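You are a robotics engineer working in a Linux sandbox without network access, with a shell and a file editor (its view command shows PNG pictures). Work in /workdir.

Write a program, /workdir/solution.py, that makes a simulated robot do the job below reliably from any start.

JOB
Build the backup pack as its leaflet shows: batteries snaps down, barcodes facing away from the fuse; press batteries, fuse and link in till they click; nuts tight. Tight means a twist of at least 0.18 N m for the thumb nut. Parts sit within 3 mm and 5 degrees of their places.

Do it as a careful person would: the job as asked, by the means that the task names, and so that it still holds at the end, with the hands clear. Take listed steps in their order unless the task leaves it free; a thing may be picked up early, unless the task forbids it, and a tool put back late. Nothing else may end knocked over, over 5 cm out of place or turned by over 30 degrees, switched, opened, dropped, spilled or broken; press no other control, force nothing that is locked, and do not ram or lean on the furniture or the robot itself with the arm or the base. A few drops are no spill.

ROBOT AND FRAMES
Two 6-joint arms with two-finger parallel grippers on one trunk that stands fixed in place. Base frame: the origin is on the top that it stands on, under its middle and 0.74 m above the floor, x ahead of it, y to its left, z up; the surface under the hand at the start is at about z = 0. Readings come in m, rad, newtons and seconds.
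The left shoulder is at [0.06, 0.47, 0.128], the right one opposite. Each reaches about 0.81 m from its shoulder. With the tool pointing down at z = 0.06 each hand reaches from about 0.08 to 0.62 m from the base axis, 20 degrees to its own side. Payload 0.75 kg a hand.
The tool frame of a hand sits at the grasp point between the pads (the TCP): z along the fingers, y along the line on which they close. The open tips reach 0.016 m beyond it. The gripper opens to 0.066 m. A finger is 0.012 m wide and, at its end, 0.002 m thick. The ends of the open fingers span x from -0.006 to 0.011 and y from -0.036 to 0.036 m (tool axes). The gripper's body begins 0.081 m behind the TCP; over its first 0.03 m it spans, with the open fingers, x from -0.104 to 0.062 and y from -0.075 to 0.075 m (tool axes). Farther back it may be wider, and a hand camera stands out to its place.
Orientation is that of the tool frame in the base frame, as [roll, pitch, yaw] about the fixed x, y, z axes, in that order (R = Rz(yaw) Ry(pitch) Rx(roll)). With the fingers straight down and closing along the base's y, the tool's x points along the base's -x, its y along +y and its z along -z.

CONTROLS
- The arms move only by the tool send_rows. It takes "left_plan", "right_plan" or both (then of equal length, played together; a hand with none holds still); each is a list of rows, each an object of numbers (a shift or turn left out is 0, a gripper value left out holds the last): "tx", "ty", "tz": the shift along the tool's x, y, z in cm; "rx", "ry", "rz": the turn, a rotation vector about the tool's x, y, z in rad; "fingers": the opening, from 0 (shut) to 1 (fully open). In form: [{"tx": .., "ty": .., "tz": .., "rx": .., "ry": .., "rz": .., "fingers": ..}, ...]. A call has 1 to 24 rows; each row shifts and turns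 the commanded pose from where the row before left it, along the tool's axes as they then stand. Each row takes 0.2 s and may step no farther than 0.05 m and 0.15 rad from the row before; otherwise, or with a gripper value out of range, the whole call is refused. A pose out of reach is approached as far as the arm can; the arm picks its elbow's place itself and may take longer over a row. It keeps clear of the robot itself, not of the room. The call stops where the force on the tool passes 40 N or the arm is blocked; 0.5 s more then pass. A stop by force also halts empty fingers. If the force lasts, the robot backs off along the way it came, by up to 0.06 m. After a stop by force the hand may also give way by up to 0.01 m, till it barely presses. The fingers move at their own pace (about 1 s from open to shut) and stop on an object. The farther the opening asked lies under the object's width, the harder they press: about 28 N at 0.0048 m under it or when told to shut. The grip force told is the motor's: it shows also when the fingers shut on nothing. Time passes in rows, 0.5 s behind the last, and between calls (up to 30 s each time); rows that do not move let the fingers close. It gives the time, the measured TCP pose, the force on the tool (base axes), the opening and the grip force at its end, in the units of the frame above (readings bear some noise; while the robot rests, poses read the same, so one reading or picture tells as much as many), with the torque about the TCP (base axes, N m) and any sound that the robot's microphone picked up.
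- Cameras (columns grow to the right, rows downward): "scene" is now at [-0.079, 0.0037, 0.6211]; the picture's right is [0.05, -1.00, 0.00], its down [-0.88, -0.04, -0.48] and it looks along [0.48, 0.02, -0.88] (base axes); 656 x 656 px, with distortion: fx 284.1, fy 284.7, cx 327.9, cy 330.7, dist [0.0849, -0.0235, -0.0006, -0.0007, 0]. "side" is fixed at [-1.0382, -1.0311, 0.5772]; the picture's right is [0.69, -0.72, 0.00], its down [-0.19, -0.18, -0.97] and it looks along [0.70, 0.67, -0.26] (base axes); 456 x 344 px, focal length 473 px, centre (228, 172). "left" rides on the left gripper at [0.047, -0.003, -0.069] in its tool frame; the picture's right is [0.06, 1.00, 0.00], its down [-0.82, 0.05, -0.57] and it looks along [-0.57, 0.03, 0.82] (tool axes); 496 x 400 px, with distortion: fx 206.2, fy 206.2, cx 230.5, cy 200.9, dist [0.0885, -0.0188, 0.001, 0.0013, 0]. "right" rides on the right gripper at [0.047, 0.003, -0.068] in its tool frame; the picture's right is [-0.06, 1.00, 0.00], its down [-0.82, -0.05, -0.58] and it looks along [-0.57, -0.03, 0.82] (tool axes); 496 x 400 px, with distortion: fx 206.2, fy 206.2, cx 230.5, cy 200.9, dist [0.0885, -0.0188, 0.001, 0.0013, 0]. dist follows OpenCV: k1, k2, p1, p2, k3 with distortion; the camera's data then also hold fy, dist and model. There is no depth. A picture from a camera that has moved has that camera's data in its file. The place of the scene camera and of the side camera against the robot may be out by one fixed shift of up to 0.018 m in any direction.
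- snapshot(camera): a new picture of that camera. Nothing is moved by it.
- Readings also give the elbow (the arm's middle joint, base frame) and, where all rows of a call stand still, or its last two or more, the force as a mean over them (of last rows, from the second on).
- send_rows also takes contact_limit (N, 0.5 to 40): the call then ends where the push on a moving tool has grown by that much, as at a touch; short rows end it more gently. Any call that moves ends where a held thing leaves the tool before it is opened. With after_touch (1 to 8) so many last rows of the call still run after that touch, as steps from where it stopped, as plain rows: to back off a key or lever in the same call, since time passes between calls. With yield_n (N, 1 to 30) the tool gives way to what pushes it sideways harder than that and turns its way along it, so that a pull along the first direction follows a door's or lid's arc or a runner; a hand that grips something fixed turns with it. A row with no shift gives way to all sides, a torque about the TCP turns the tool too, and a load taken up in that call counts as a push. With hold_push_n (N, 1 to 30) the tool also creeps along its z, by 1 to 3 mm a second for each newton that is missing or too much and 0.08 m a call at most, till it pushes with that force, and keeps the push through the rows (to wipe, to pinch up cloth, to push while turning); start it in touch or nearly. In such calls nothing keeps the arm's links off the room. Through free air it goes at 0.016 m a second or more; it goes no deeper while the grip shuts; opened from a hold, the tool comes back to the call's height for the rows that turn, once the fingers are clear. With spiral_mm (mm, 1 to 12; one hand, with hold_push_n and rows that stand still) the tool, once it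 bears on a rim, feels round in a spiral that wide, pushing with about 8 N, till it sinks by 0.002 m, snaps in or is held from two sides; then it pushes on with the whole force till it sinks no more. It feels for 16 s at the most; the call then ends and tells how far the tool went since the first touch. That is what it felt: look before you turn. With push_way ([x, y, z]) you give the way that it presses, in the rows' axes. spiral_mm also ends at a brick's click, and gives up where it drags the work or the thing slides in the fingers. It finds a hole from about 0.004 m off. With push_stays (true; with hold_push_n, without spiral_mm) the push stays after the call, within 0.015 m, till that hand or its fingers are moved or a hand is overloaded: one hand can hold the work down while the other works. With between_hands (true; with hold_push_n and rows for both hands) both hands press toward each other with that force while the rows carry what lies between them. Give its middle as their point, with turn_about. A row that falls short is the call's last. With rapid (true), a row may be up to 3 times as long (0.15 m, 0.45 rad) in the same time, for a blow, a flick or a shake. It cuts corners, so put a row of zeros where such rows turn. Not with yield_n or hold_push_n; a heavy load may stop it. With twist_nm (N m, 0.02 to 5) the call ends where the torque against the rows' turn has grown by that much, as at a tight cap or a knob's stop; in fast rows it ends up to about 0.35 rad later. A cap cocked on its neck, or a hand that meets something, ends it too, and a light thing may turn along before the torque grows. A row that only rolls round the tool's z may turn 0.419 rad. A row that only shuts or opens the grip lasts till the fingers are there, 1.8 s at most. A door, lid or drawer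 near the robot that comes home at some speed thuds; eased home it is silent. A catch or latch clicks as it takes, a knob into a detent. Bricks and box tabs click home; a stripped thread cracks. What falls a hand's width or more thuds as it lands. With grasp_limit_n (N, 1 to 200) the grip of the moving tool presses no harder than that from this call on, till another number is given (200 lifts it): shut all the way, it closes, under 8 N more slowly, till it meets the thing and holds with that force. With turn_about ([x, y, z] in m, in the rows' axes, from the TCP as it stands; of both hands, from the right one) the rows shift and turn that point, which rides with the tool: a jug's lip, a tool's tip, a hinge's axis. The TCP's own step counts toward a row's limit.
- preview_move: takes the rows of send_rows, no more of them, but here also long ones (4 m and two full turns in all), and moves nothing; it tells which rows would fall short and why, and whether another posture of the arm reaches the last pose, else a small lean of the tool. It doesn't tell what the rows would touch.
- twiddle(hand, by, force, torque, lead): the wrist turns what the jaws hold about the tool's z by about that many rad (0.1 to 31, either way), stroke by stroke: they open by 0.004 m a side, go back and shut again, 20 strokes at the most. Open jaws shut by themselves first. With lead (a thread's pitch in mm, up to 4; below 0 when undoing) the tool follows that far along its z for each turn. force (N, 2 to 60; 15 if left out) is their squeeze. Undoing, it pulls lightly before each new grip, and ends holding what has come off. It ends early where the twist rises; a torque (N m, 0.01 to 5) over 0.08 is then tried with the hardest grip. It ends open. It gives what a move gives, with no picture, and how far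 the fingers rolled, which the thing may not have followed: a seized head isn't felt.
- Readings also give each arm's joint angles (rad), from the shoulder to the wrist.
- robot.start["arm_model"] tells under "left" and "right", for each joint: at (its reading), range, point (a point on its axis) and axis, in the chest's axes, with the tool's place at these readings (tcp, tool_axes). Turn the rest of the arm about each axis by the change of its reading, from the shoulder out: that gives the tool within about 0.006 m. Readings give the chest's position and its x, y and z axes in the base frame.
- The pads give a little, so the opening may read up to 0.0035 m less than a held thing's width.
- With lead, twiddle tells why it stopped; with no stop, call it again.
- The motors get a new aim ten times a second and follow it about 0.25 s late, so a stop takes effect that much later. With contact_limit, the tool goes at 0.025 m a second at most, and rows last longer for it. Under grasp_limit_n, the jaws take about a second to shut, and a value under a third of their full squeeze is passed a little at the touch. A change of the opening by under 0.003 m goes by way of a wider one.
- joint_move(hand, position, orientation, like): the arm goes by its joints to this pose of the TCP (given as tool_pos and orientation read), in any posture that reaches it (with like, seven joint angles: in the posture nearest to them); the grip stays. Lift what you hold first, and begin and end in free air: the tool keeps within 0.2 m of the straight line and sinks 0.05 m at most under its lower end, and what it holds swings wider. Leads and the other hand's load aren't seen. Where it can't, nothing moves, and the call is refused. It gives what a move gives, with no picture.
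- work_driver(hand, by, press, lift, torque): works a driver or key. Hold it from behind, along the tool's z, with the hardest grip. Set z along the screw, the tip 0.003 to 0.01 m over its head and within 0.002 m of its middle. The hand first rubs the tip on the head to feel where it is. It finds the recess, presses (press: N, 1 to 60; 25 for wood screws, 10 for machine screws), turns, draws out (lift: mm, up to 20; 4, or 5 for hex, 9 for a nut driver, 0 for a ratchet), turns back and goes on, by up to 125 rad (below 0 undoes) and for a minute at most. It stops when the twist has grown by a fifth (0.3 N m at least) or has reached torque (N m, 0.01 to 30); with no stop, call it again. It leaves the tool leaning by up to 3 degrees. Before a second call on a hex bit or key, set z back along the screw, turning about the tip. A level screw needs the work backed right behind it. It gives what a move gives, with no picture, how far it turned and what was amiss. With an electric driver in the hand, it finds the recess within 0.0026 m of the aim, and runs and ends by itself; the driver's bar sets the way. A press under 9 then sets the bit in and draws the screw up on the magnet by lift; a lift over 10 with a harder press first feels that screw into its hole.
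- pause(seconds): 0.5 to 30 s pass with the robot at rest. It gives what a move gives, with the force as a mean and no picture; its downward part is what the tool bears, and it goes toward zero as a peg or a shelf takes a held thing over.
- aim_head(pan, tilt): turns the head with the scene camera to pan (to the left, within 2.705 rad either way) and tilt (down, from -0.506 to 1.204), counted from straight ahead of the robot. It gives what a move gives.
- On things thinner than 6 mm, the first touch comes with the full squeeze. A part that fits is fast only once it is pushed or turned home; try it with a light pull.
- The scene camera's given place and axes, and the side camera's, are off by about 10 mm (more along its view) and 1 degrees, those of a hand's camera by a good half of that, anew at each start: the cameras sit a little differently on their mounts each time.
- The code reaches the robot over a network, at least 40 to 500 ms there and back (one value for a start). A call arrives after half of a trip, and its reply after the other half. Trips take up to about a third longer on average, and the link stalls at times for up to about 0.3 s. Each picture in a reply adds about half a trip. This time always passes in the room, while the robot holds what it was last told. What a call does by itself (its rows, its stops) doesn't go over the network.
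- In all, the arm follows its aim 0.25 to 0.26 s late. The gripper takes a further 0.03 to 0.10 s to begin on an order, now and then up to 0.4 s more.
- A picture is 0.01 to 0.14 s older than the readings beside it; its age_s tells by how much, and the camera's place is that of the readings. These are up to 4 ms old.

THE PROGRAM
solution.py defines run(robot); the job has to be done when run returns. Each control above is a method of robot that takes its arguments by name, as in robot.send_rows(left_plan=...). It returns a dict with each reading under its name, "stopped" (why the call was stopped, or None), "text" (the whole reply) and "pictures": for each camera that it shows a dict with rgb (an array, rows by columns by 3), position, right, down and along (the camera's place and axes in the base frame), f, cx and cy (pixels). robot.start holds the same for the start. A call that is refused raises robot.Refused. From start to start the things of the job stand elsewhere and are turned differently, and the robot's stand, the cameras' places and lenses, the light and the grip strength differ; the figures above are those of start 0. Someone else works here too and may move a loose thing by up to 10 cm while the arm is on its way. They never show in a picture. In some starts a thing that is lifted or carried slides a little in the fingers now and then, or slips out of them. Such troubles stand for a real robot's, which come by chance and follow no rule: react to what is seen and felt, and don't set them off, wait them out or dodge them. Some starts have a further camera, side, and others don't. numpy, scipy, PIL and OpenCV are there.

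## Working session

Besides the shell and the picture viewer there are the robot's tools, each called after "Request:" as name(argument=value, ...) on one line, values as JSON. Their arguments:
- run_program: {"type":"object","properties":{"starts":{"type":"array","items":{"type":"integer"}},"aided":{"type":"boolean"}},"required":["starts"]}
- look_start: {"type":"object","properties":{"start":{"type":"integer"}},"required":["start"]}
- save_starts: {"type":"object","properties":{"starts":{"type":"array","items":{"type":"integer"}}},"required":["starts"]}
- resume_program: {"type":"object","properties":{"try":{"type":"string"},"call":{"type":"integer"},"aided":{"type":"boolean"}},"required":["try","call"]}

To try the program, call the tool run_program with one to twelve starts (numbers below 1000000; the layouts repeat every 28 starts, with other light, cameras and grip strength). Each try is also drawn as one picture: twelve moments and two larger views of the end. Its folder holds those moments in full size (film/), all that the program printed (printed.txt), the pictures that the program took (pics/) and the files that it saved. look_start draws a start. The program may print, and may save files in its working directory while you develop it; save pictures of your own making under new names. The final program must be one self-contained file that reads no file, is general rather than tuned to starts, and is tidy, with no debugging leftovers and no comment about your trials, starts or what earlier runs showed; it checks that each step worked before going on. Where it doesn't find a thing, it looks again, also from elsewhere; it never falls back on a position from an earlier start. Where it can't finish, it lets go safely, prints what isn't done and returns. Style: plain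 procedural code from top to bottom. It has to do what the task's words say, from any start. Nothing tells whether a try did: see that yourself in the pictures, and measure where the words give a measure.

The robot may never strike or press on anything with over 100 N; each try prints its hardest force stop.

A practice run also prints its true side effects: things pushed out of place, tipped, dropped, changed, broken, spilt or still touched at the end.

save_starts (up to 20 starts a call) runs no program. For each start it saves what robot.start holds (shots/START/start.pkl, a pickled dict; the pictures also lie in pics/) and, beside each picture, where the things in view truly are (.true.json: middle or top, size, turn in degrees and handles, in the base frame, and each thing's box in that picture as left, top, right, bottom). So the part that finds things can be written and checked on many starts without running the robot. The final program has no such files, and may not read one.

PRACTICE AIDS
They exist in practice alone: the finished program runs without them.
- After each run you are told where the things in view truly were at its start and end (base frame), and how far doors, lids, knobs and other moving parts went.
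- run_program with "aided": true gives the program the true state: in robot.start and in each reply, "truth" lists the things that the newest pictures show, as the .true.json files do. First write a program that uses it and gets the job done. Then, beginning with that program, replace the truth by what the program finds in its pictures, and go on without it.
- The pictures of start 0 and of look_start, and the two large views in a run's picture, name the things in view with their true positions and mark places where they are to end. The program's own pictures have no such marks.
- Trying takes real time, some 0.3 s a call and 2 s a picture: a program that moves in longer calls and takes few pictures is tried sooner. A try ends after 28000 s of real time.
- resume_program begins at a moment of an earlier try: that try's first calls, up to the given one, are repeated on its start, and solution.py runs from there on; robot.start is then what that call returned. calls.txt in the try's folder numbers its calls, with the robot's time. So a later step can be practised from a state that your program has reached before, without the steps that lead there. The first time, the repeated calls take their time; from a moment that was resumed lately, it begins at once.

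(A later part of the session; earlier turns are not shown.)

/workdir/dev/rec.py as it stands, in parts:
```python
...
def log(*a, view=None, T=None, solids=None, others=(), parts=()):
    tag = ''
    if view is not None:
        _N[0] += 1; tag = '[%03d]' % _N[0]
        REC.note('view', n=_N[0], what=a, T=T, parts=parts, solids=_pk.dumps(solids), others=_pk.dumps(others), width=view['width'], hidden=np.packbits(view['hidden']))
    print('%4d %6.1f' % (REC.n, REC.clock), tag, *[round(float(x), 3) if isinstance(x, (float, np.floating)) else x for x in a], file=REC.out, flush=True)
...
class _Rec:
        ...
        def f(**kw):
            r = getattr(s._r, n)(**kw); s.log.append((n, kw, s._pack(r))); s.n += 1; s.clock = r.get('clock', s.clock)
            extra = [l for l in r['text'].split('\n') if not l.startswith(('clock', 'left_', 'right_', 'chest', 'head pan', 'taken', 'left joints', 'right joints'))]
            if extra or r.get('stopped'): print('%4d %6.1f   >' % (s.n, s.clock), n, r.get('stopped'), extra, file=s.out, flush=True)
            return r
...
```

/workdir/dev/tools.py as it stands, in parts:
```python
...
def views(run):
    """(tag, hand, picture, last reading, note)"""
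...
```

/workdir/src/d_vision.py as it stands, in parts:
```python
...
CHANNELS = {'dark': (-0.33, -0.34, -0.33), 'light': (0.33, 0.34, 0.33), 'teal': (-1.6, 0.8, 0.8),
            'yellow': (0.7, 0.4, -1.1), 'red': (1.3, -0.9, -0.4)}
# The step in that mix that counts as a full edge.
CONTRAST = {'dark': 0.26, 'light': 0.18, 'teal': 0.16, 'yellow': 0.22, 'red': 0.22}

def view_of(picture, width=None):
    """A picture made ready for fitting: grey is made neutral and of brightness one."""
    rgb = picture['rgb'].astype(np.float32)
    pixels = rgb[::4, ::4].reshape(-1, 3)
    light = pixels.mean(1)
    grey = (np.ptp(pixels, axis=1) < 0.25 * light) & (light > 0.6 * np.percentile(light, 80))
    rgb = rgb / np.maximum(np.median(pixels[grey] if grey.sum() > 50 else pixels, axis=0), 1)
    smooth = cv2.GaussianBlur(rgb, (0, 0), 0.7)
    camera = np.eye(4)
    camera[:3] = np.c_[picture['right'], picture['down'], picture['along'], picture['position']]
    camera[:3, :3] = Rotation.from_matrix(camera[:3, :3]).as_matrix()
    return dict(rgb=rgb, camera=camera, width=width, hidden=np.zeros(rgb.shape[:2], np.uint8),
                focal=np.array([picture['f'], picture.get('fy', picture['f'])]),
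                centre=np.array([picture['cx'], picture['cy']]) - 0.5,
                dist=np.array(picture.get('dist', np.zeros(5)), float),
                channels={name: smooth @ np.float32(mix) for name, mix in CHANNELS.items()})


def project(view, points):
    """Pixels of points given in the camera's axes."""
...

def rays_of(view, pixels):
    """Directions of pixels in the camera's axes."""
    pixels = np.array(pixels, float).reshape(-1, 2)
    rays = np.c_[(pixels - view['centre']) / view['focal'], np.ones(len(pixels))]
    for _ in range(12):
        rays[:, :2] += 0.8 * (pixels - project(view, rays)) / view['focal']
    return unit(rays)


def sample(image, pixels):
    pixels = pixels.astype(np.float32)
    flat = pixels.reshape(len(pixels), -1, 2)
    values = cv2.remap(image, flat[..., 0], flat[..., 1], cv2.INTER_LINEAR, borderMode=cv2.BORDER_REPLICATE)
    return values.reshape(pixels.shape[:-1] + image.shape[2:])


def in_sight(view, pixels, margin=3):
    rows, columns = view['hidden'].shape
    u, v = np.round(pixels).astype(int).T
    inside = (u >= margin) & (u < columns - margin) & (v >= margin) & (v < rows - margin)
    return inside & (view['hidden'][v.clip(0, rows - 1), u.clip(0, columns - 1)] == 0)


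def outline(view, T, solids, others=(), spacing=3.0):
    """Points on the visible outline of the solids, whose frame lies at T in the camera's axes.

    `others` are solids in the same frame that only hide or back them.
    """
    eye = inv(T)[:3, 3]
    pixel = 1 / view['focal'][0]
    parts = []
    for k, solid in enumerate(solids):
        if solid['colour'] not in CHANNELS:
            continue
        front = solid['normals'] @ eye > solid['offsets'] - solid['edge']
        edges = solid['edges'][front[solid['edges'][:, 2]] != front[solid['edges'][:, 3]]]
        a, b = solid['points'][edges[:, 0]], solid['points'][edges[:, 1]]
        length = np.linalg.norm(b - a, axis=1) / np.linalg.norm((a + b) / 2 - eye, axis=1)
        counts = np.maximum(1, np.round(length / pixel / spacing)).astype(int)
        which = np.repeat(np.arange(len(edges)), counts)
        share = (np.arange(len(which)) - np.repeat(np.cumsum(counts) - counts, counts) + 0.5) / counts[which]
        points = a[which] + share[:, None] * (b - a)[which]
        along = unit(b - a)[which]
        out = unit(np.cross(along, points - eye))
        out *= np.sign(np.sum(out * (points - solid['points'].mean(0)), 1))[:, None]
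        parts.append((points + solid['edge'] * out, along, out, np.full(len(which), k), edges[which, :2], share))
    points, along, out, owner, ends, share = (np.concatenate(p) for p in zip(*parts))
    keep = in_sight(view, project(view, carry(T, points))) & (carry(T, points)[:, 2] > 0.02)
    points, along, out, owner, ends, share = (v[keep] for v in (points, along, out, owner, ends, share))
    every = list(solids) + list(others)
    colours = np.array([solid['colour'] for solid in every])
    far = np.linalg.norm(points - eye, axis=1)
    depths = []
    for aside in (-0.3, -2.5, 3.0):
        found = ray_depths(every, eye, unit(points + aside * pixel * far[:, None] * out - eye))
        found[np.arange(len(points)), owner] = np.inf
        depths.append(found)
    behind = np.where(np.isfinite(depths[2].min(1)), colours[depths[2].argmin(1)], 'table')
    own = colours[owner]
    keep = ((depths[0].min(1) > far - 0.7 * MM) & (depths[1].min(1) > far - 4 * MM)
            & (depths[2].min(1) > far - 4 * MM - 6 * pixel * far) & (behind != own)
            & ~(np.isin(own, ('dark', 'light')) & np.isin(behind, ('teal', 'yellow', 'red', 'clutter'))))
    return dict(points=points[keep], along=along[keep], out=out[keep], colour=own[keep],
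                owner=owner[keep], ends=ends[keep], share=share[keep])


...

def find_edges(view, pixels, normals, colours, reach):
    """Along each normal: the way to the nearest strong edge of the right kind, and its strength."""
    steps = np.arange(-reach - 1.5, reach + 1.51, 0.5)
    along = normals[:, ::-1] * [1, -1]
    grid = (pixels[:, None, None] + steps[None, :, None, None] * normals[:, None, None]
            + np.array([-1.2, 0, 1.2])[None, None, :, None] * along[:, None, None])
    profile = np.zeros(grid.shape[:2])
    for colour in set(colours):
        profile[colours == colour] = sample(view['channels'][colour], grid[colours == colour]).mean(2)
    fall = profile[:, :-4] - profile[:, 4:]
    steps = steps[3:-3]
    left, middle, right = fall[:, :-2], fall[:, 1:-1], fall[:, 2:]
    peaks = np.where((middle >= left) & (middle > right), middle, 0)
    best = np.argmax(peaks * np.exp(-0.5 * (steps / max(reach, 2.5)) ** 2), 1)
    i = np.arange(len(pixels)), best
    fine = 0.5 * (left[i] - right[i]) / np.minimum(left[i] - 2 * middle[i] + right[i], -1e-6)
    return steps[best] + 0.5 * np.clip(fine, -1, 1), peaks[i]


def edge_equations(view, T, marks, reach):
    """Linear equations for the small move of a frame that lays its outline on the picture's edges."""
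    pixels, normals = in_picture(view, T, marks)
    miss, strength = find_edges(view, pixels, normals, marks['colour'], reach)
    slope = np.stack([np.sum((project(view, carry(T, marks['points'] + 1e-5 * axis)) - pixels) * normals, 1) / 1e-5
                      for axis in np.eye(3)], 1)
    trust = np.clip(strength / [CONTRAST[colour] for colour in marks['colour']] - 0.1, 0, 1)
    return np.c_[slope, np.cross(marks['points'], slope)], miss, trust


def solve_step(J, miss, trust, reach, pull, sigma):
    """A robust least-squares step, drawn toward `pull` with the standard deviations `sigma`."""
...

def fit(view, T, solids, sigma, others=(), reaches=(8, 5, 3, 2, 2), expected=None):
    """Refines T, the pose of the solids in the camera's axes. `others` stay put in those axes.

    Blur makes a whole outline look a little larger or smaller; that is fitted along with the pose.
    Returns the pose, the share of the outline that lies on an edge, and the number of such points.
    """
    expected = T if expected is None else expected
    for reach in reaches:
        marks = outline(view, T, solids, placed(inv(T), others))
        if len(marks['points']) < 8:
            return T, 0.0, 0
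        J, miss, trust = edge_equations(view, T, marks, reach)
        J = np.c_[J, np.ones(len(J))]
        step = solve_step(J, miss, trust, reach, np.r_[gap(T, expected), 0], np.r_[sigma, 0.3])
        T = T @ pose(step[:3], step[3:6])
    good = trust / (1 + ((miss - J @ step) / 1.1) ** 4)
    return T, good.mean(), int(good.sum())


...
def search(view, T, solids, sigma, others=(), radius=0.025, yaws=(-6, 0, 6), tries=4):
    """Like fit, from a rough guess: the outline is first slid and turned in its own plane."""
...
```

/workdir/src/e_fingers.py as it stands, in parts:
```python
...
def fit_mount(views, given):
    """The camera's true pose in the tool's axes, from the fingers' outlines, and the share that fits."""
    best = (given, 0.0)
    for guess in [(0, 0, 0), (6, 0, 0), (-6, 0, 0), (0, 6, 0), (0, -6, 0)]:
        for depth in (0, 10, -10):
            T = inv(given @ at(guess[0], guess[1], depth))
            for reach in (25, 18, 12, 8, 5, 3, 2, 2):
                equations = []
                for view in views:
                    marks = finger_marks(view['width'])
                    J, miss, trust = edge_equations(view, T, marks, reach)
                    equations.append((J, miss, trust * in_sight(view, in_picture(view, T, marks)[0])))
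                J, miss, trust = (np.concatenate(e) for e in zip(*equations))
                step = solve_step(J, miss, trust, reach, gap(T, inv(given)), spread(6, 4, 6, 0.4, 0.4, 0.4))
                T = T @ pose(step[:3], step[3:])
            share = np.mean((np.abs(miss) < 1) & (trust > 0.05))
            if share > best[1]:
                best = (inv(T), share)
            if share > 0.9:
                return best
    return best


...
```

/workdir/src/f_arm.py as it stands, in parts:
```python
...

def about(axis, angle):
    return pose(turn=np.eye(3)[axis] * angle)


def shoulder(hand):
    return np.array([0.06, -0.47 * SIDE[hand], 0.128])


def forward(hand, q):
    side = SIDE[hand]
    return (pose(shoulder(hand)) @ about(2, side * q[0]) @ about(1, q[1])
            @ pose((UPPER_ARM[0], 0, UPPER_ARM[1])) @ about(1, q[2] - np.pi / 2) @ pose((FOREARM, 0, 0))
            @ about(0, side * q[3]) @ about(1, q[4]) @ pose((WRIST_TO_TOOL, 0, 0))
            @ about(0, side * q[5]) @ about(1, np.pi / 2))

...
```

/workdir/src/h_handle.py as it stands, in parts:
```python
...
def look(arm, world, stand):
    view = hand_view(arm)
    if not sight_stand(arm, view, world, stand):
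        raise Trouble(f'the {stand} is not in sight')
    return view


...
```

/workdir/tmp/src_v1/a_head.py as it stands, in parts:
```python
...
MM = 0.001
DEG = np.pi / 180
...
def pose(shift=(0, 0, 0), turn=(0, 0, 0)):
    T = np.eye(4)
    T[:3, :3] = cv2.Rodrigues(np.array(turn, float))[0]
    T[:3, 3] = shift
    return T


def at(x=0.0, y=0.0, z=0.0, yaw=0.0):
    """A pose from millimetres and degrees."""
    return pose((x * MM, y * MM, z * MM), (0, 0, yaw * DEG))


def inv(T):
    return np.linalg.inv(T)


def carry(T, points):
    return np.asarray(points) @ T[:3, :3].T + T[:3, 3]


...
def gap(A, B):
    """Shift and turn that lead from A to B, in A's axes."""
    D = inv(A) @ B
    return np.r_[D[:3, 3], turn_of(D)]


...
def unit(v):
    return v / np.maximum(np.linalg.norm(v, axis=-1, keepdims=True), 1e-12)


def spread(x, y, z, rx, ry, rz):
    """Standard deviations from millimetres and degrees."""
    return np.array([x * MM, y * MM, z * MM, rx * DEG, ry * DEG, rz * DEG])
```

View /workdir/tmp/m.png

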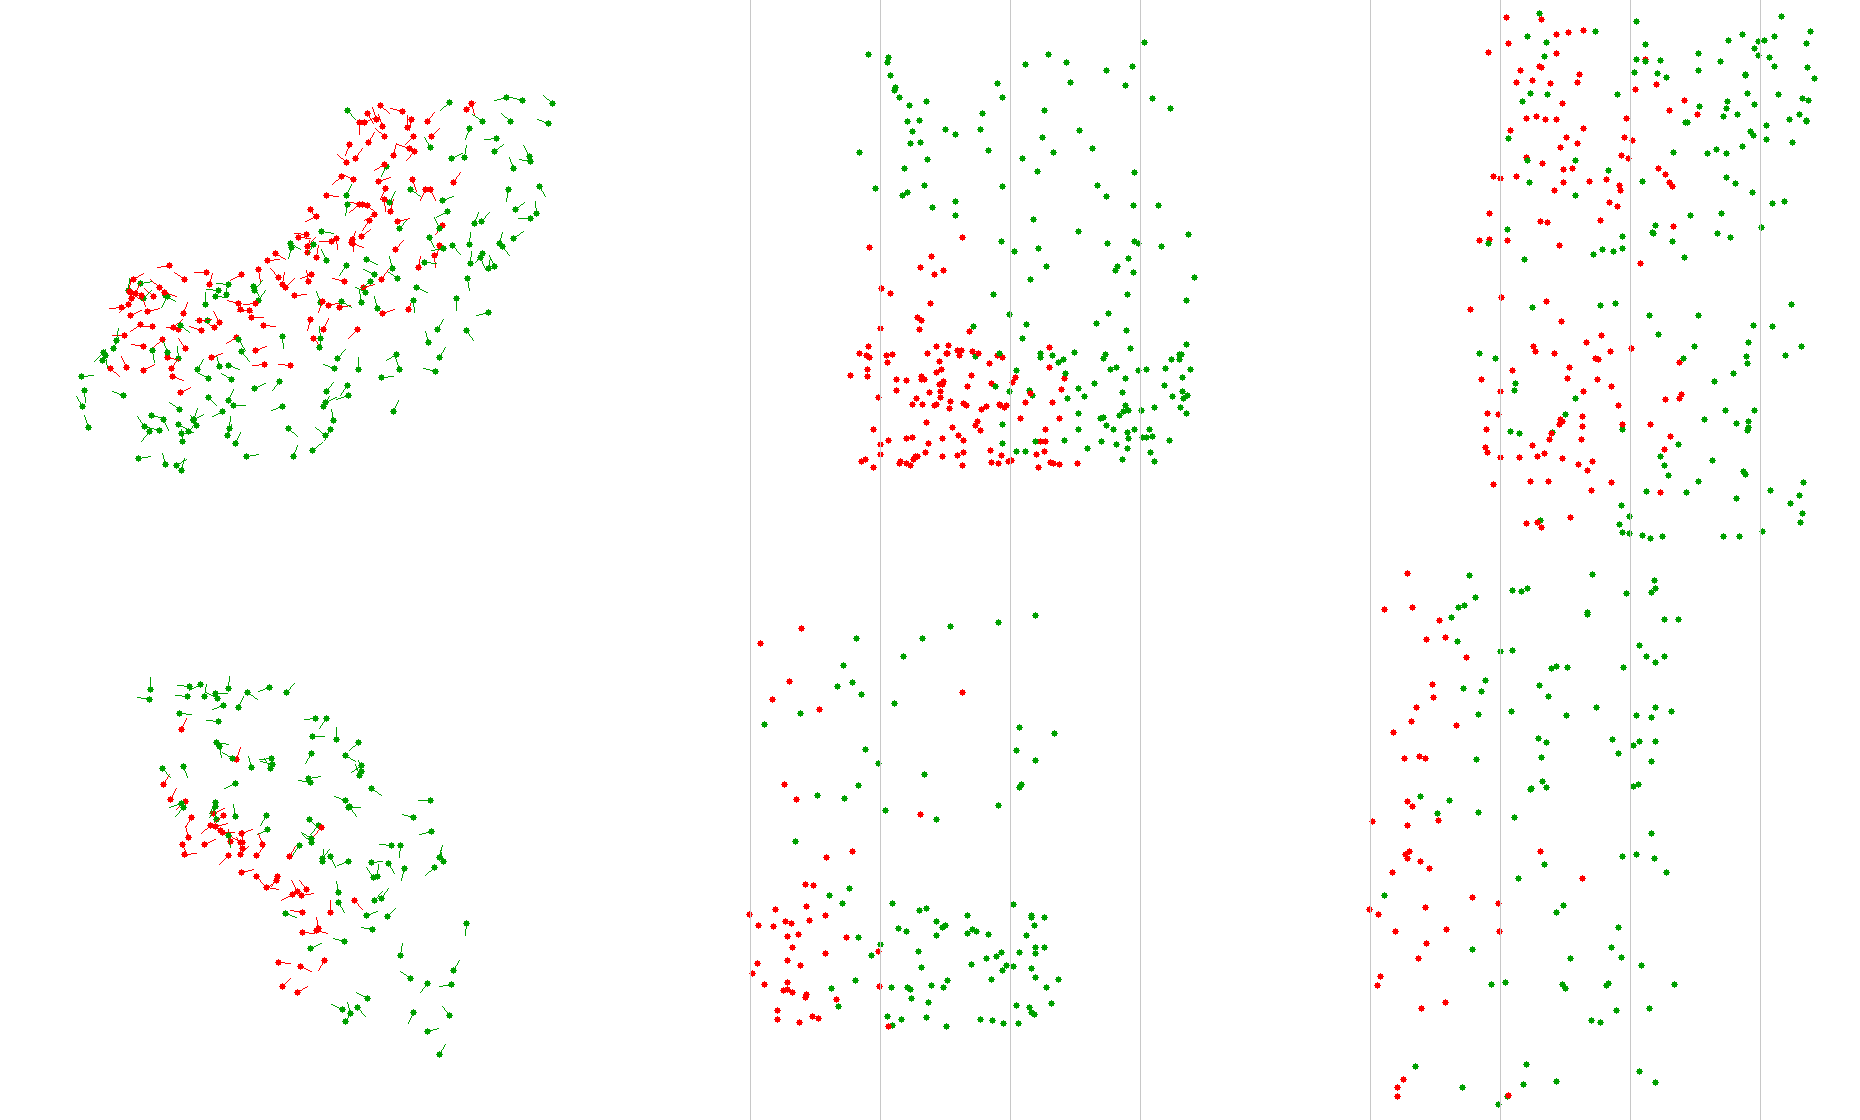

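```bash
cd /workdir; cat > dev/p4.py <<'E'
exec(open('p2.py').read().split('def model')[0])
def hand_points(w):
    P=[]
    for z,x0,x1,y in((16,-3,9,2),(-35,-22,30,23),(-55,-26,20,25)):
        P+=[(x,s*(w/2+y),z) for x in(x0,x1) for s in(1,-1)]
    P+=[(x,s*75,z) for x in(-35,35) for s in(1,-1) for z in(-81,-111)]+[(-104,s*22,z) for s in(1,-1) for z in(-81,-111)]+[(60,0,-62)]+[(0,0,-200)]
    return np.array(P)*MM
grp=np.array([0]*4+[1]*8+[2]*8+[3]*4+[4,5])
W0=np.array([carry(t,hand_points(66)) for t in T]); W1=np.array([carry(t,hand_points(66*d[2])) for t,d in zip(T,D)])
last=np.array([bool(re.search(r'row (\d+, )*%d \('%d[3],d[4])) for d in D]); print((~ok&~last).sum(),'only on the way'); ok=ok|~last
for Wn,W in(('open',W0),('asked',W1)):
  for name,sel,cx,cy in(('shoulder',near,0.06,-0.47*side),('pole',~near,0.0,0*side)):
    def model(p):
        r=np.hypot(W[sel][...,0]-cx-p[2],W[sel][...,1]-cy[sel][:,None]); z=W[sel][...,2]
        a,b=r-p[0],z-p[1]; d=np.where((a>0)&(b>0),np.hypot(a,b),np.maximum(a,b))
        return np.minimum(d,np.maximum(r-p[3],z-p[4]))
    def loss(p): return np.minimum(np.log1p(np.exp(-model(p).min(1)*np.where(ok[sel],1,-1)/0.003)),5).mean()
    res=differential_evolution(loss,[(0,0.2),(0,0.2),(-0.04,0.03),(0,0.12),(0.05,0.4)],seed=0,tol=1e-3,maxiter=60); d=model(res.x); dm=d.min(1)
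    print(Wn,name,res.x*1000,round(res.fun,3),'wrong',((dm>0)!=ok[sel]).sum(),'which',np.bincount(grp[d.argmin(1)][np.abs(dm)<0.01],minlength=6))
    print(' bad but clear',np.round(np.sort(dm[~ok[sel]])[-10:]*1000),' ok but hit',np.round(np.sort(dm[ok[sel]])[:10]*1000))
E
cd dev; python3 p4.py
```

```text
4 only on the way
open shoulder [110.2296  89.6827   4.6162  48.5776 135.021 ] 0.116 wrong 34 which [38 65 10  9  3  0]
 bad but clear [ 1.  1.  2.  2.  2.  3.  4.  8. 10. 11.]  ok but hit [-26. -16.  -5.  -3.  -3.  -2.  -2.  -2.  -2.  -2.]
open pole [ 78.5072  55.2471 -24.9167  29.644  378.8779] 0.171 wrong 18 which [32 11 18 14  6  2]
 bad but clear [1. 1. 1. 2. 3. 4. 4. 4. 6. 7.]  ok but hit [-26. -13.  -9.  -7.  -5.  -5.  -4.  -3.   1.   1.]
asked shoulder [116.7241  88.9647   5.7068  50.7536 134.4231] 0.157 wrong 43 which [40 72 11  5  5  0]
 bad but clear [ 3.  4.  4.  4.  5.  5.  7.  9. 11. 12.]  ok but hit [-32. -23. -10.  -9.  -9.  -8.  -8.  -8.  -6.  -6.]
asked pole [ 80.2339  54.5139 -23.7682  30.8798 368.9082] 0.18 wrong 28 which [24  9 28 16  5  1]
 bad but clear [1. 1. 2. 2. 2. 2. 2. 5. 5. 9.]  ok but hit [-28. -15.  -5.  -5.  -3.  -2.  -1.  -1.  -1.  -1.]
```

```bash
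cd /workdir; cp -r src src_v1; cp -r dev dev_v1; python3 - <<'E'
s=open('src/a_head.py').read()
s=s.replace('''def carry(T, points):
    return np.asarray(points) @ T[:3, :3].T + T[:3, 3]
''','''def about(axis, angle):
    return pose(turn=np.eye(3)[axis] * angle)


def carry(T, points):
    """Points moved by a pose, or by each of a stack of poses."""
    return np.asarray(points) @ np.swapaxes(T[..., :3, :3], -1, -2) + T[..., None, :3, 3]


def raised(T, height):
    T = T.copy()
    T[..., 2, 3] += height
    return T
''')
open('src/a_head.py','w').write(s)
E
cat > src/b_solid.py <<'E'

# ---------------------------------------------------------------- solid models

def prism(corners, z0, z1, colour, edge):
    """An upright convex prism (mm) whose edges are rounded by `edge`."""
    corners = np.array(corners, float) * MM
    count = len(corners)
    side = unit(np.roll(corners, -1, 0) - corners)
    out = np.c_[side[:, 1], -side[:, 0]]
    before = np.roll(out, 1, 0)
    core = corners - edge * MM * (out + before) / (1 + np.sum(out * before, 1, keepdims=True))
    points = np.r_[np.c_[core, np.full(count, (z0 + edge) * MM)],
                   np.c_[core, np.full(count, (z1 - edge) * MM)]]
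    normals = np.r_[np.c_[out, np.zeros(count)], [[0, 0, -1], [0, 0, 1]]]
    offsets = np.r_[np.sum(out * corners, 1), -z0 * MM, z1 * MM]
    i = np.arange(count)
    j = (i + 1) % count
    edges = np.r_[np.c_[i, j, i, np.full(count, count)],
                  np.c_[i + count, j + count, i, np.full(count, count + 1)],
                  np.c_[j, j + count, i, j]]
    middle = points.mean(0)
    return dict(points=points, normals=normals, offsets=offsets, edges=edges, colour=colour, edge=edge * MM,
                middle=middle, radius=np.linalg.norm(points - middle, axis=1).max() + 2 * edge * MM)


def box(x, y, width, depth, z0, z1, colour, edge=0.0):
    corners = [(x + a * width / 2, y + b * depth / 2) for a, b in ((-1, -1), (1, -1), (1, 1), (-1, 1))]
    return prism(corners, z0, z1, colour, edge)


def drum(x, y, across, z0, z1, colour, edge=0.0, sides=24):
    angles = np.arange(sides) * 2 * np.pi / sides
    return prism(np.c_[x + across / 2 * np.cos(angles), y + across / 2 * np.sin(angles)], z0, z1, colour, edge)


def placed(T, solids):
    moved = []
    for solid in solids:
        normals = solid['normals'] @ T[:3, :3].T
        moved.append(dict(solid, points=carry(T, solid['points']), middle=carry(T, [solid['middle']])[0],
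                          normals=normals, offsets=solid['offsets'] + normals @ T[:3, 3]))
    return moved


def bounds(solids):
    """The lowest and the highest corner of the box round some solids."""
    return (np.min([s['points'].min(0) - s['edge'] for s in solids], 0),
            np.max([s['points'].max(0) + s['edge'] for s in solids], 0))


def ray_depths(solids, eye, rays):
    """How far each ray goes till it enters each solid (inf where it misses)."""
    depths = np.full((len(rays), len(solids)), np.inf)
    if not solids:
        return depths
    ways = np.array([solid['middle'] for solid in solids]) - eye
    near = np.sum(ways ** 2, 1) - (rays @ ways.T) ** 2 < np.array([solid['radius'] for solid in solids]) ** 2
    for k in np.flatnonzero(near.any(0)):
        solid, which = solids[k], np.flatnonzero(near[:, k])
        slope = rays[which] @ solid['normals'].T
        slope[np.abs(slope) < 1e-9] = 1e-9
        reach = (solid['offsets'] - solid['normals'] @ eye) / slope
        enter = np.where(slope < 0, reach, -np.inf).max(1)
        leave = np.where(slope > 0, reach, np.inf).min(1)
        depths[which, k] = np.where((enter < leave) & (enter > 0), enter, np.inf)
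    return depths


def clearance(points, solids, enough):
    """How far each point is from the nearest solid (below 0: inside it), up to `enough`."""
    flat = points.reshape(-1, 3)
    x, y, z = flat.T.copy()
    least, most = flat.min(0) - enough, flat.max(0) + enough
    found = np.full(len(flat), float(enough))
    for solid in solids:
        low, high = bounds([solid])
        if np.all(low < most) and np.all(high > least):
            low, high = low - enough, high + enough
            which = np.flatnonzero((z < high[2]) & (x > low[0]) & (x < high[0]) & (y > low[1]) & (y < high[1]))
            found[which] = np.minimum(found[which], (flat[which] @ solid['normals'].T - solid['offsets']).max(1))
    return found.reshape(points.shape[:-1])

E
cat > src/c_models.py <<'E'

# ---------------------------------------------------------------- the things (mm)

BOARD_TOP = 8.0
DECK = 22.0
PLATE_SEAT = 70.0
NUT_SEAT = 75.0
STUD_TOP = 85.0
SOCKETS = [(x, y) for y in (41.1, -0.9) for x in (0, -44, 44)]
HOLDERS = [(x, y) for y in (35, -20) for x in (0, -60, 60)]
STUDS = [(82, 20), (-82, 20)]
FUSE_SOCKET = (-40, -49)
LINK_SOCKET = (40, -49)

# The first solid of each part is the one that it is found by. A battery's barcode faces along y.
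PARTS = {
    'battery': [box(0, 0, 26, 17, 3, 48.5, 'teal', 1.9), box(-12, -7.8, 4, 3, 2.5, 47, 'stripe'),
                box(0, 8.4, 20, 0.4, 28, 39, 'label'), box(0, 0, 24, 15, 2.8, 3.2, 'snaps'),
                box(0, 0, 20, 7, 0, 3, 'snaps')],
    'plate': [box(0, 0, 59.5, 13.5, 5, 23, 'dark', 1.6), box(0, 0, 192, 54, 0, 5, 'light', 0.5)],
    'nut': [drum(0, 0, 26.9, 4.8, 14.9, 'yellow', 0.3), drum(0, 0, 13, 0, 4.8, 'yellow'),
            drum(0, 0, 6.4, 14.9, 15, 'bore', sides=12), drum(0, 0, 6.4, -0.1, 0, 'bore', sides=12)],
    'fuse': [box(0, 0, 32, 14, 11, 34, 'yellow', 2), box(0, 0, 26, 10, 0, 11, 'yellow')],
    'link': [drum(0, 0, 22, 11.5, 37, 'red', 2.2), drum(0, 0, 14, 0, 11.5, 'yellow', 1)],
}
ROUND = ('nut', 'link')
MIDDLES = {kind: pose(np.mean(bounds(solids), 0)) for kind, solids in PARTS.items()}

STANDS = {
    'base': ([box(0, 0, 210, 140, 0, DECK, 'light', 2.2),
              box(*FUSE_SOCKET, 34.7, 18.2, DECK, DECK + 9.9, 'dark'),
              drum(*LINK_SOCKET, 23.1, DECK, DECK + 12, 'dark')]
             + [box(x, y, 35.1, 25.7, DECK, DECK + 11.8, 'dark') for x, y in SOCKETS]
             + [drum(x, y, 12, DECK, PLATE_SEAT, 'steel', sides=6) for x, y in STUDS]
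             + [drum(x, y, 6, PLATE_SEAT, STUD_TOP, 'steel', sides=6) for x, y in STUDS]),
    'battery board': ([box(0, 0, 200, 140, 0, BOARD_TOP, 'board')]
                      + [box(x, y, 36.3, 27, BOARD_TOP, 20, 'dark') for x, y in HOLDERS]),
    'parts board': ([box(0, 0, 200, 140, 0, BOARD_TOP, 'board'),
                     box(-70, -32, 35.8, 19.8, BOARD_TOP, 16, 'dark'),
                     drum(-18, -32, 23.9, BOARD_TOP, 19, 'dark')]
                    + [box(x, 33, 7.5, 60, BOARD_TOP, 16, 'dark') for x in (50, -50)]),
}
LEAFLET = placed(about(0, -27 * DEG), [box(0, 1, 420, 2, 0, 297, 'light'), box(0, 22, 400, 40, 20, 280, 'print')])

# Where the parts are kept on their boards.
STOCK = {
    'battery board': [('battery', at(x, y, BOARD_TOP)) for x, y in HOLDERS],
    'parts board': [('plate', at(0, 33, 16)), ('nut', at(30, -32, BOARD_TOP)), ('nut', at(77, -32, BOARD_TOP)),
                    ('fuse', at(-70, -32, BOARD_TOP)), ('link', at(-18, -32, BOARD_TOP))],
}
E
python3 - <<'E'
s=open('/workdir/src/d_vision.py').read()
head=s[:s.index('def outline(')]
head=head.replace("""            'yellow': (0.7, 0.4, -1.1), 'red': (1.3, -0.9, -0.4)}""","""            'yellow': (0.7, 0.4, -1.1), 'bore': (-0.7, -0.4, 1.1), 'red': (1.3, -0.9, -0.4)}""")
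head=head.replace("'yellow': 0.22, 'red': 0.22}","'yellow': 0.22, 'bore': 0.18, 'red': 0.22}\nBRIGHT_COLOURS = ('teal', 'yellow', 'red')")
head=head.replace("camera=camera, width=width, hidden","camera=camera, width=width, held=[], hidden")
head=head.replace('''def rays_of(view, pixels):
    """Directions of pixels in the camera's axes."""''','''def pixels_of(view, T, points):
    """Pixels of points given in the frame T."""
    return project(view, carry(inv(view['camera']) @ T, points))


def rays_of(view, pixels):
    """The directions in which pixels look.""" '''.rstrip())
head=head.replace("    return unit(rays)\n","    return unit(rays) @ view['camera'][:3, :3].T\n")
body='''def outline(view, T, solids, others=(), spacing=3.0):
    """Points on the visible outline of the solids, whose frame lies at T. `others` only hide or back them."""
    seen = inv(view['camera']) @ T
    eye = inv(seen)[:3, 3]
    pixel = 1 / view['focal'][0]
    pieces = []
    for k, solid in enumerate(solids):
        if solid['colour'] not in CHANNELS:
            continue
        front = solid['normals'] @ eye > solid['offsets'] - solid['edge']
        edges = solid['edges'][front[solid['edges'][:, 2]] != front[solid['edges'][:, 3]]]
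        a, b = solid['points'][edges[:, 0]], solid['points'][edges[:, 1]]
        length = np.linalg.norm(b - a, axis=1) / np.linalg.norm((a + b) / 2 - eye, axis=1)
        counts = np.maximum(1, np.round(length / pixel / spacing)).astype(int)
        which = np.repeat(np.arange(len(edges)), counts)
        share = (np.arange(len(which)) - np.repeat(np.cumsum(counts) - counts, counts) + 0.5) / counts[which]
        points = a[which] + share[:, None] * (b - a)[which]
        along = unit(b - a)[which]
        out = unit(np.cross(along, points - eye))
        out *= np.sign(np.sum(out * (points - solid['middle']), 1))[:, None]
        pieces.append((points + solid['edge'] * out, along, out, np.full(len(which), k)))
    points, along, out, owner = (np.concatenate(p) for p in zip(*pieces))
    keep = in_sight(view, pixels_of(view, T, points)) & (carry(seen, points)[:, 2] > 0.02)
    points, along, out, owner = (v[keep] for v in (points, along, out, owner))
    others = list(others) + view['held']
    colours = np.array([solid['colour'] for solid in solids + others])
    far = np.linalg.norm(points - eye, axis=1)
    rays = np.concatenate([unit(points + aside * pixel * far[:, None] * out - eye) for aside in (-0.3, -2.5, 3.0)])
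    depths = np.c_[ray_depths(solids, eye, rays), ray_depths(others, view['camera'][:3, 3], rays @ T[:3, :3].T)]
    depths[np.arange(len(rays)), np.tile(owner, 3)] = np.inf
    on, inside, outside = np.split(depths, 3)
    behind = np.where(np.isfinite(outside.min(1)), colours[outside.argmin(1)], 'table')
    own = colours[owner]
    keep = ((on.min(1) > far - 0.7 * MM) & (inside.min(1) > far - 4 * MM)
            & (outside.min(1) > far - 4 * MM - 6 * pixel * far) & (behind != own)
            & ~(np.isin(own, ('dark', 'light')) & np.isin(behind, BRIGHT_COLOURS + ('held',))))
    return dict(points=points[keep], along=along[keep], out=out[keep], colour=own[keep])


def in_picture(view, T, marks):
    """Pixels of outline points, and the outward normals there."""
    pixels = pixels_of(view, T, marks['points'])
    along = unit(pixels_of(view, T, marks['points'] + 1e-4 * marks['along']) - pixels)
    out = pixels_of(view, T, marks['points'] + 1e-4 * marks['out']) - pixels
    return pixels, unit(out - along * np.sum(out * along, 1, keepdims=True))


'''+s[s.index('def find_edges('):s.index('def fit(view')].replace("np.sum((project(view, carry(T, marks['points'] + 1e-5 * axis)) - pixels)","np.sum((pixels_of(view, T, marks['points'] + 1e-5 * axis) - pixels)")+'''def fit(views, T, solids, sigma, others=(), reaches=(8, 5, 3, 2, 2), expected=None):
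    """Refines T, the pose of the solids, from one or more views.

    Blur makes a whole outline look a little larger or smaller; that is fitted along with the pose.
    Returns the pose, the share of the outline that lies on an edge, and the number of such points.
    """
    expected = T if expected is None else expected
    for reach in reaches:
        outlines = [(view, outline(view, T, solids, others)) for view in views]
        equations = [edge_equations(view, T, marks, reach) for view, marks in outlines if len(marks['points']) >= 8]
        if not equations:
            return T, 0.0, 0
        J, miss, trust = (np.concatenate(e) for e in zip(*equations))
        J = np.c_[J, np.ones(len(J))]
        step = solve_step(J, miss, trust, reach, np.r_[gap(T, expected), 0], np.r_[sigma, 0.3])
        T = T @ pose(step[:3], step[3:6])
    good = trust / (1 + ((miss - J @ step) / 1.1) ** 4)
    return T, good.mean(), int(good.sum())


def fit_near(view, T, solids, sigma, others=()):
    """Like fit, but from several starts round T, so that it does not settle on the wrong edges."""
    starts = [np.zeros(3)] + [side * axis * 2 * sigma[:3] for axis in np.eye(3) for side in (1, -1)]
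    fits = [fit([view], T @ pose(start), solids, sigma, others, expected=T) for start in starts]
    return max(fits, key=lambda f: f[1] - 0.002 * np.sum((gap(T, f[0]) / sigma) ** 2))


def search(view, T, solids, sigma, others=(), radius=0.025, yaws=(-6, 0, 6), tries=4):
    """Like fit, from a rough guess: the outline is first slid and turned in its own plane."""
    stride = 2.5 * np.linalg.norm((T - view['camera'])[:3, 3]) / view['focal'][0]
    steps = np.arange(-radius, radius + stride / 2, stride)
    shifts = np.stack(np.meshgrid(steps, steps, [0.0]), -1)[:, :, 0] @ T[:3, :3].T
    seen_shifts = (shifts @ view['camera'][:3, :3]).astype(np.float32)
    slopes = {}
    candidates = []
    for yaw in yaws:
        turned = T @ at(yaw=yaw)
        marks = outline(view, turned, solids, others, spacing=5)
        if len(marks['points']) < 8:
            continue
        normals = in_picture(view, turned, marks)[1]
        points = carry(inv(view['camera']) @ turned, marks['points']).astype(np.float32)
        score = np.zeros(shifts.shape[:2], np.float32)
        for colour in set(marks['colour']):
            if colour not in slopes:
                soft = cv2.GaussianBlur(view['channels'][colour], (0, 0), 1.5)
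                slope = np.dstack(np.gradient(soft)[::-1]) * (view['hidden'] == 0)[..., None]
                slopes[colour] = slope / (np.linalg.norm(slope, axis=2, keepdims=True) + 0.2 * CONTRAST[colour])
                slopes[colour][[0, -1]] = slopes[colour][:, [0, -1]] = 0
            own = marks['colour'] == colour
            found = sample(slopes[colour], project(view, points[own, None, None] + seen_shifts))
            score -= np.einsum('nijk,nk->ij', found, normals[own]) / len(points)
        for row, column in np.argwhere(score == cv2.dilate(score, np.ones((5, 5)))):
            candidates.append((score[row, column], pose(shifts[row, column]) @ turned))
    candidates.sort(key=lambda c: -c[0])
    fits = [fit([view], start, solids, sigma, others, reaches=(8, 6, 4, 3, 2, 2)) for _, start in candidates[:tries]]
    return max(fits, key=lambda f: f[1] ** 2 * np.sqrt(f[2]), default=(T, 0.0, 0))

'''
open('/workdir/src/d_vision.py','w').write(head+body)
s=open('/workdir/src/e_fingers.py').read()
s=s.replace("    best = (given, 0.0)\n","    views = [dict(view, camera=np.eye(4)) for view in views]\n    best = (given, 0.0)\n")
open('/workdir/src/e_fingers.py','w').write(s)
E
cat > src/e2_loose.py <<'E'


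# ---------------------------------------------------------------- parts that may lie any way round

ORIENTATIONS = Rotation.random(3000, random_state=0).as_matrix()
COMPASS = np.array([(np.cos(angle), np.sin(angle)) for angle in np.arange(16) * np.pi / 8])
# How strong each colour is on a part, against the brightness there.
FULL_TINGE = {'teal': 0.25, 'yellow': 0.4, 'red': 0.4}


def tinge(view, colour):
    """How much each pixel is of a colour, from 0 to 1."""
    light = view['channels']['light']
    if colour == 'dark':
        return np.clip((0.85 - light) / 0.4, 0, 1)
    return np.clip(view['channels'][colour] / (light + 0.15) / FULL_TINGE[colour] - 0.1, 0, 1)


def first_hits(view, rays, solids):
    """For each ray the number of the first solid that it meets (-1 for none), and the way to it."""
    depths = np.c_[ray_depths(solids, view['camera'][:3, 3], rays), np.full(len(rays), 9.0)]
    first = depths.argmin(1)
    return np.where(first < len(solids), first, -1), depths.min(1)


def patches(view, kind, others):
    """Patches of a part's colour and size that no known thing accounts for: their rims' rays, and their places."""
    solid = PARTS[kind][0]
    eye = view['camera'][:3, 3]
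    mask = ((tinge(view, solid['colour']) > 0.45) & (view['hidden'] == 0)).astype(np.uint8)
    rows, columns = np.nonzero(mask)
    if len(rows) == 0:
        return []
    rays = rays_of(view, np.c_[columns, rows])
    first, far = first_hits(view, rays, others)
    colours = np.array([other['colour'] for other in others] + ['table'])[first]
    known = (colours == solid['colour']) | ((colours == 'print') & (eye[2] + far * rays[:, 2] > 0.035))
    explained = np.zeros_like(mask)
    explained[rows[known], columns[known]] = 1
    small = np.ones((3, 3))
    mask = cv2.morphologyEx(mask, cv2.MORPH_CLOSE, small) & ~cv2.dilate(explained, small)
    mask = cv2.morphologyEx(mask, cv2.MORPH_OPEN, small)
    count, labels = cv2.connectedComponents(cv2.dilate(mask, small, iterations=2 if view['width'] else 1))
    found = []
    for label in range(1, count):
        rim = rays_of(view, cv2.convexHull(cv2.findNonZero(mask * (labels == label))))
        middle = unit(rim.max(0) + rim.min(0))
        if middle[2] < -0.3:
            far = (0.025 - eye[2]) / middle[2]
            if 0.3 < far * np.linalg.norm(rim - middle, axis=1).max() / solid['radius'] < 1.9:
                found.append((rim, eye + far * middle))
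    return found


def likely_poses(kind, rims, eyes, spot, count=10):
    """Poses of a part, unlike each other, whose hulls best fill the rims seen from some eyes."""
    solids = [solid for solid in PARTS[kind][:2] if solid['colour'] == PARTS[kind][0]['colour']]
    points = np.concatenate([solid['points'][::3 if kind in ROUND else 1] for solid in solids])
    middle = solids[0]['middle']
    turned = (points - middle) @ ORIENTATIONS.transpose(0, 2, 1)
    places = np.tile(spot, (len(ORIENTATIONS), 1))
    for _ in range(4):
        slopes, misses = [], []
        for rim, eye in zip(rims, eyes):
            axis = unit(rim.mean(0))
            across = unit(np.cross(axis, (0.6, 0.8, 0)))
            sides = COMPASS @ [across, np.cross(axis, across)]
            far = (places.mean(0) - eye) @ axis
            ways = turned + places[:, None] - eye
            hull = (ways @ sides.T / (ways @ axis)[..., None]).max(1) + solids[0]['edge'] / far
            misses.append(far * ((rim @ sides.T / (rim @ axis)[:, None]).max(0) - hull))
            slopes.append(sides)
        slopes, misses = np.concatenate(slopes), np.concatenate(misses, 1)
        steps = misses @ slopes @ np.linalg.inv(slopes.T @ slopes + 0.05 * np.eye(3))
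        places += steps
    misses -= steps @ slopes.T
    badness = np.sum(np.where(misses > 0, 1, 0.4) * misses ** 2, 1)
    shapes, poses = [], []
    for k in np.argsort(badness)[:400]:
        shape = np.cov(turned[k].T) / np.sum(np.var(points, 0))
        if len(poses) < count and all(np.linalg.norm(shape - other) > 0.12 for other in shapes):
            T = pose(places[k] - ORIENTATIONS[k] @ middle)
            T[:3, :3] = ORIENTATIONS[k]
            shapes.append(shape)
            poses.append(T)
    return poses


def colour_match(views, T, kind, others):
    """How well a part at T accounts for the colours in the pictures there, from 0 to 1."""
    solids = placed(T, PARTS[kind])
    both, either = 0.0, 1e-6
    for view in views:
        corners = pixels_of(view, np.eye(4), np.concatenate([solid['points'] for solid in solids]))
        (u0, v0), (u1, v1) = np.clip([corners.min(0) - 6, corners.max(0) + 7], 0, view['hidden'].shape[::-1]).astype(int)
        pixels = np.mgrid[u0:u1, v0:v1].reshape(2, -1).T
        pixels = pixels[in_sight(view, pixels)]
        every = solids + others + view['held']
        first = first_hits(view, rays_of(view, pixels), every)[0]
        colours = np.array([solid['colour'] for solid in every] + ['table'])[first]
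        own = (first >= 0) & (first < len(solids))
        for colour in {solid['colour'] for solid in solids} & set(BRIGHT_COLOURS):
            counts = (own & (colours != 'bore')) | ~np.isin(colours, (colour, 'bore', 'held'))
            seen, expected = tinge(view, colour)[pixels[counts, 1], pixels[counts, 0]], (colours == colour)[counts]
            both += np.sum(seen * expected)
            either += np.sum(np.maximum(seen, expected))
    return both / either


def flips(kind, T):
    """The poses in which a part fills the same room as at T."""
    middle = pose(PARTS[kind][0]['middle'])
    turns = [np.eye(4), about(0, np.pi)] + ([about(1, np.pi), about(2, np.pi)] if kind == 'battery' else [])
    return [T @ middle @ turn @ inv(middle) for turn in turns]


def locate(views, kind, others, spot):
    """The pose of a loose part near a spot, from several views, or None."""
    rims, eyes = [], []
    for view in views:
        near = [(np.linalg.norm(place - spot), rim) for rim, place in patches(view, kind, others)]
        distance, rim = min(near, key=lambda p: p[0], default=(1, None))
        if distance < 0.05:
            rims.append(rim)
            eyes.append(view['camera'][:3, 3])
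    if not rims:
        return None
    solids = placed(inv(MIDDLES[kind]), PARTS[kind])
    rated = [(0, 0, T) for T in likely_poses(kind, rims, eyes, spot)]
    for keep in (10, 3):
        starts, rated = [T for *_, pose_ in rated[:keep] for T in flips(kind, pose_)[:2 if keep > 3 else 4]], []
        for start in starts:
            T, share, _ = fit(views, start @ MIDDLES[kind], solids, spread(6, 6, 6, 15, 15, 15), others, (8, 6, 4, 3, 2, 2))
            T = T @ inv(MIDDLES[kind])
            rated.append((share, colour_match(views, T, kind, others) if kind != 'plate' else share, T))
        rated.sort(key=lambda r: -r[0] - 1.5 * r[1])
    share, match, T = rated[0]
    log('locate', kind, len(rims), [(round(float(a), 2), round(float(b), 2), int(np.arccos(c[2, 2]) / DEG)) for a, b, c in rated[:8]], view=views[0], T=T, solids=PARTS[kind], others=others)
    return T if share > 0.4 and match > 0.45 and 0 < (T @ MIDDLES[kind])[2, 3] < 0.11 else None
E
ls src
```

```text
a_head.py
b_solid.py
c_models.py
d_vision.py
e2_loose.py
e_fingers.py
f_arm.py
g_look.py
h_handle.py
i_job.py
```

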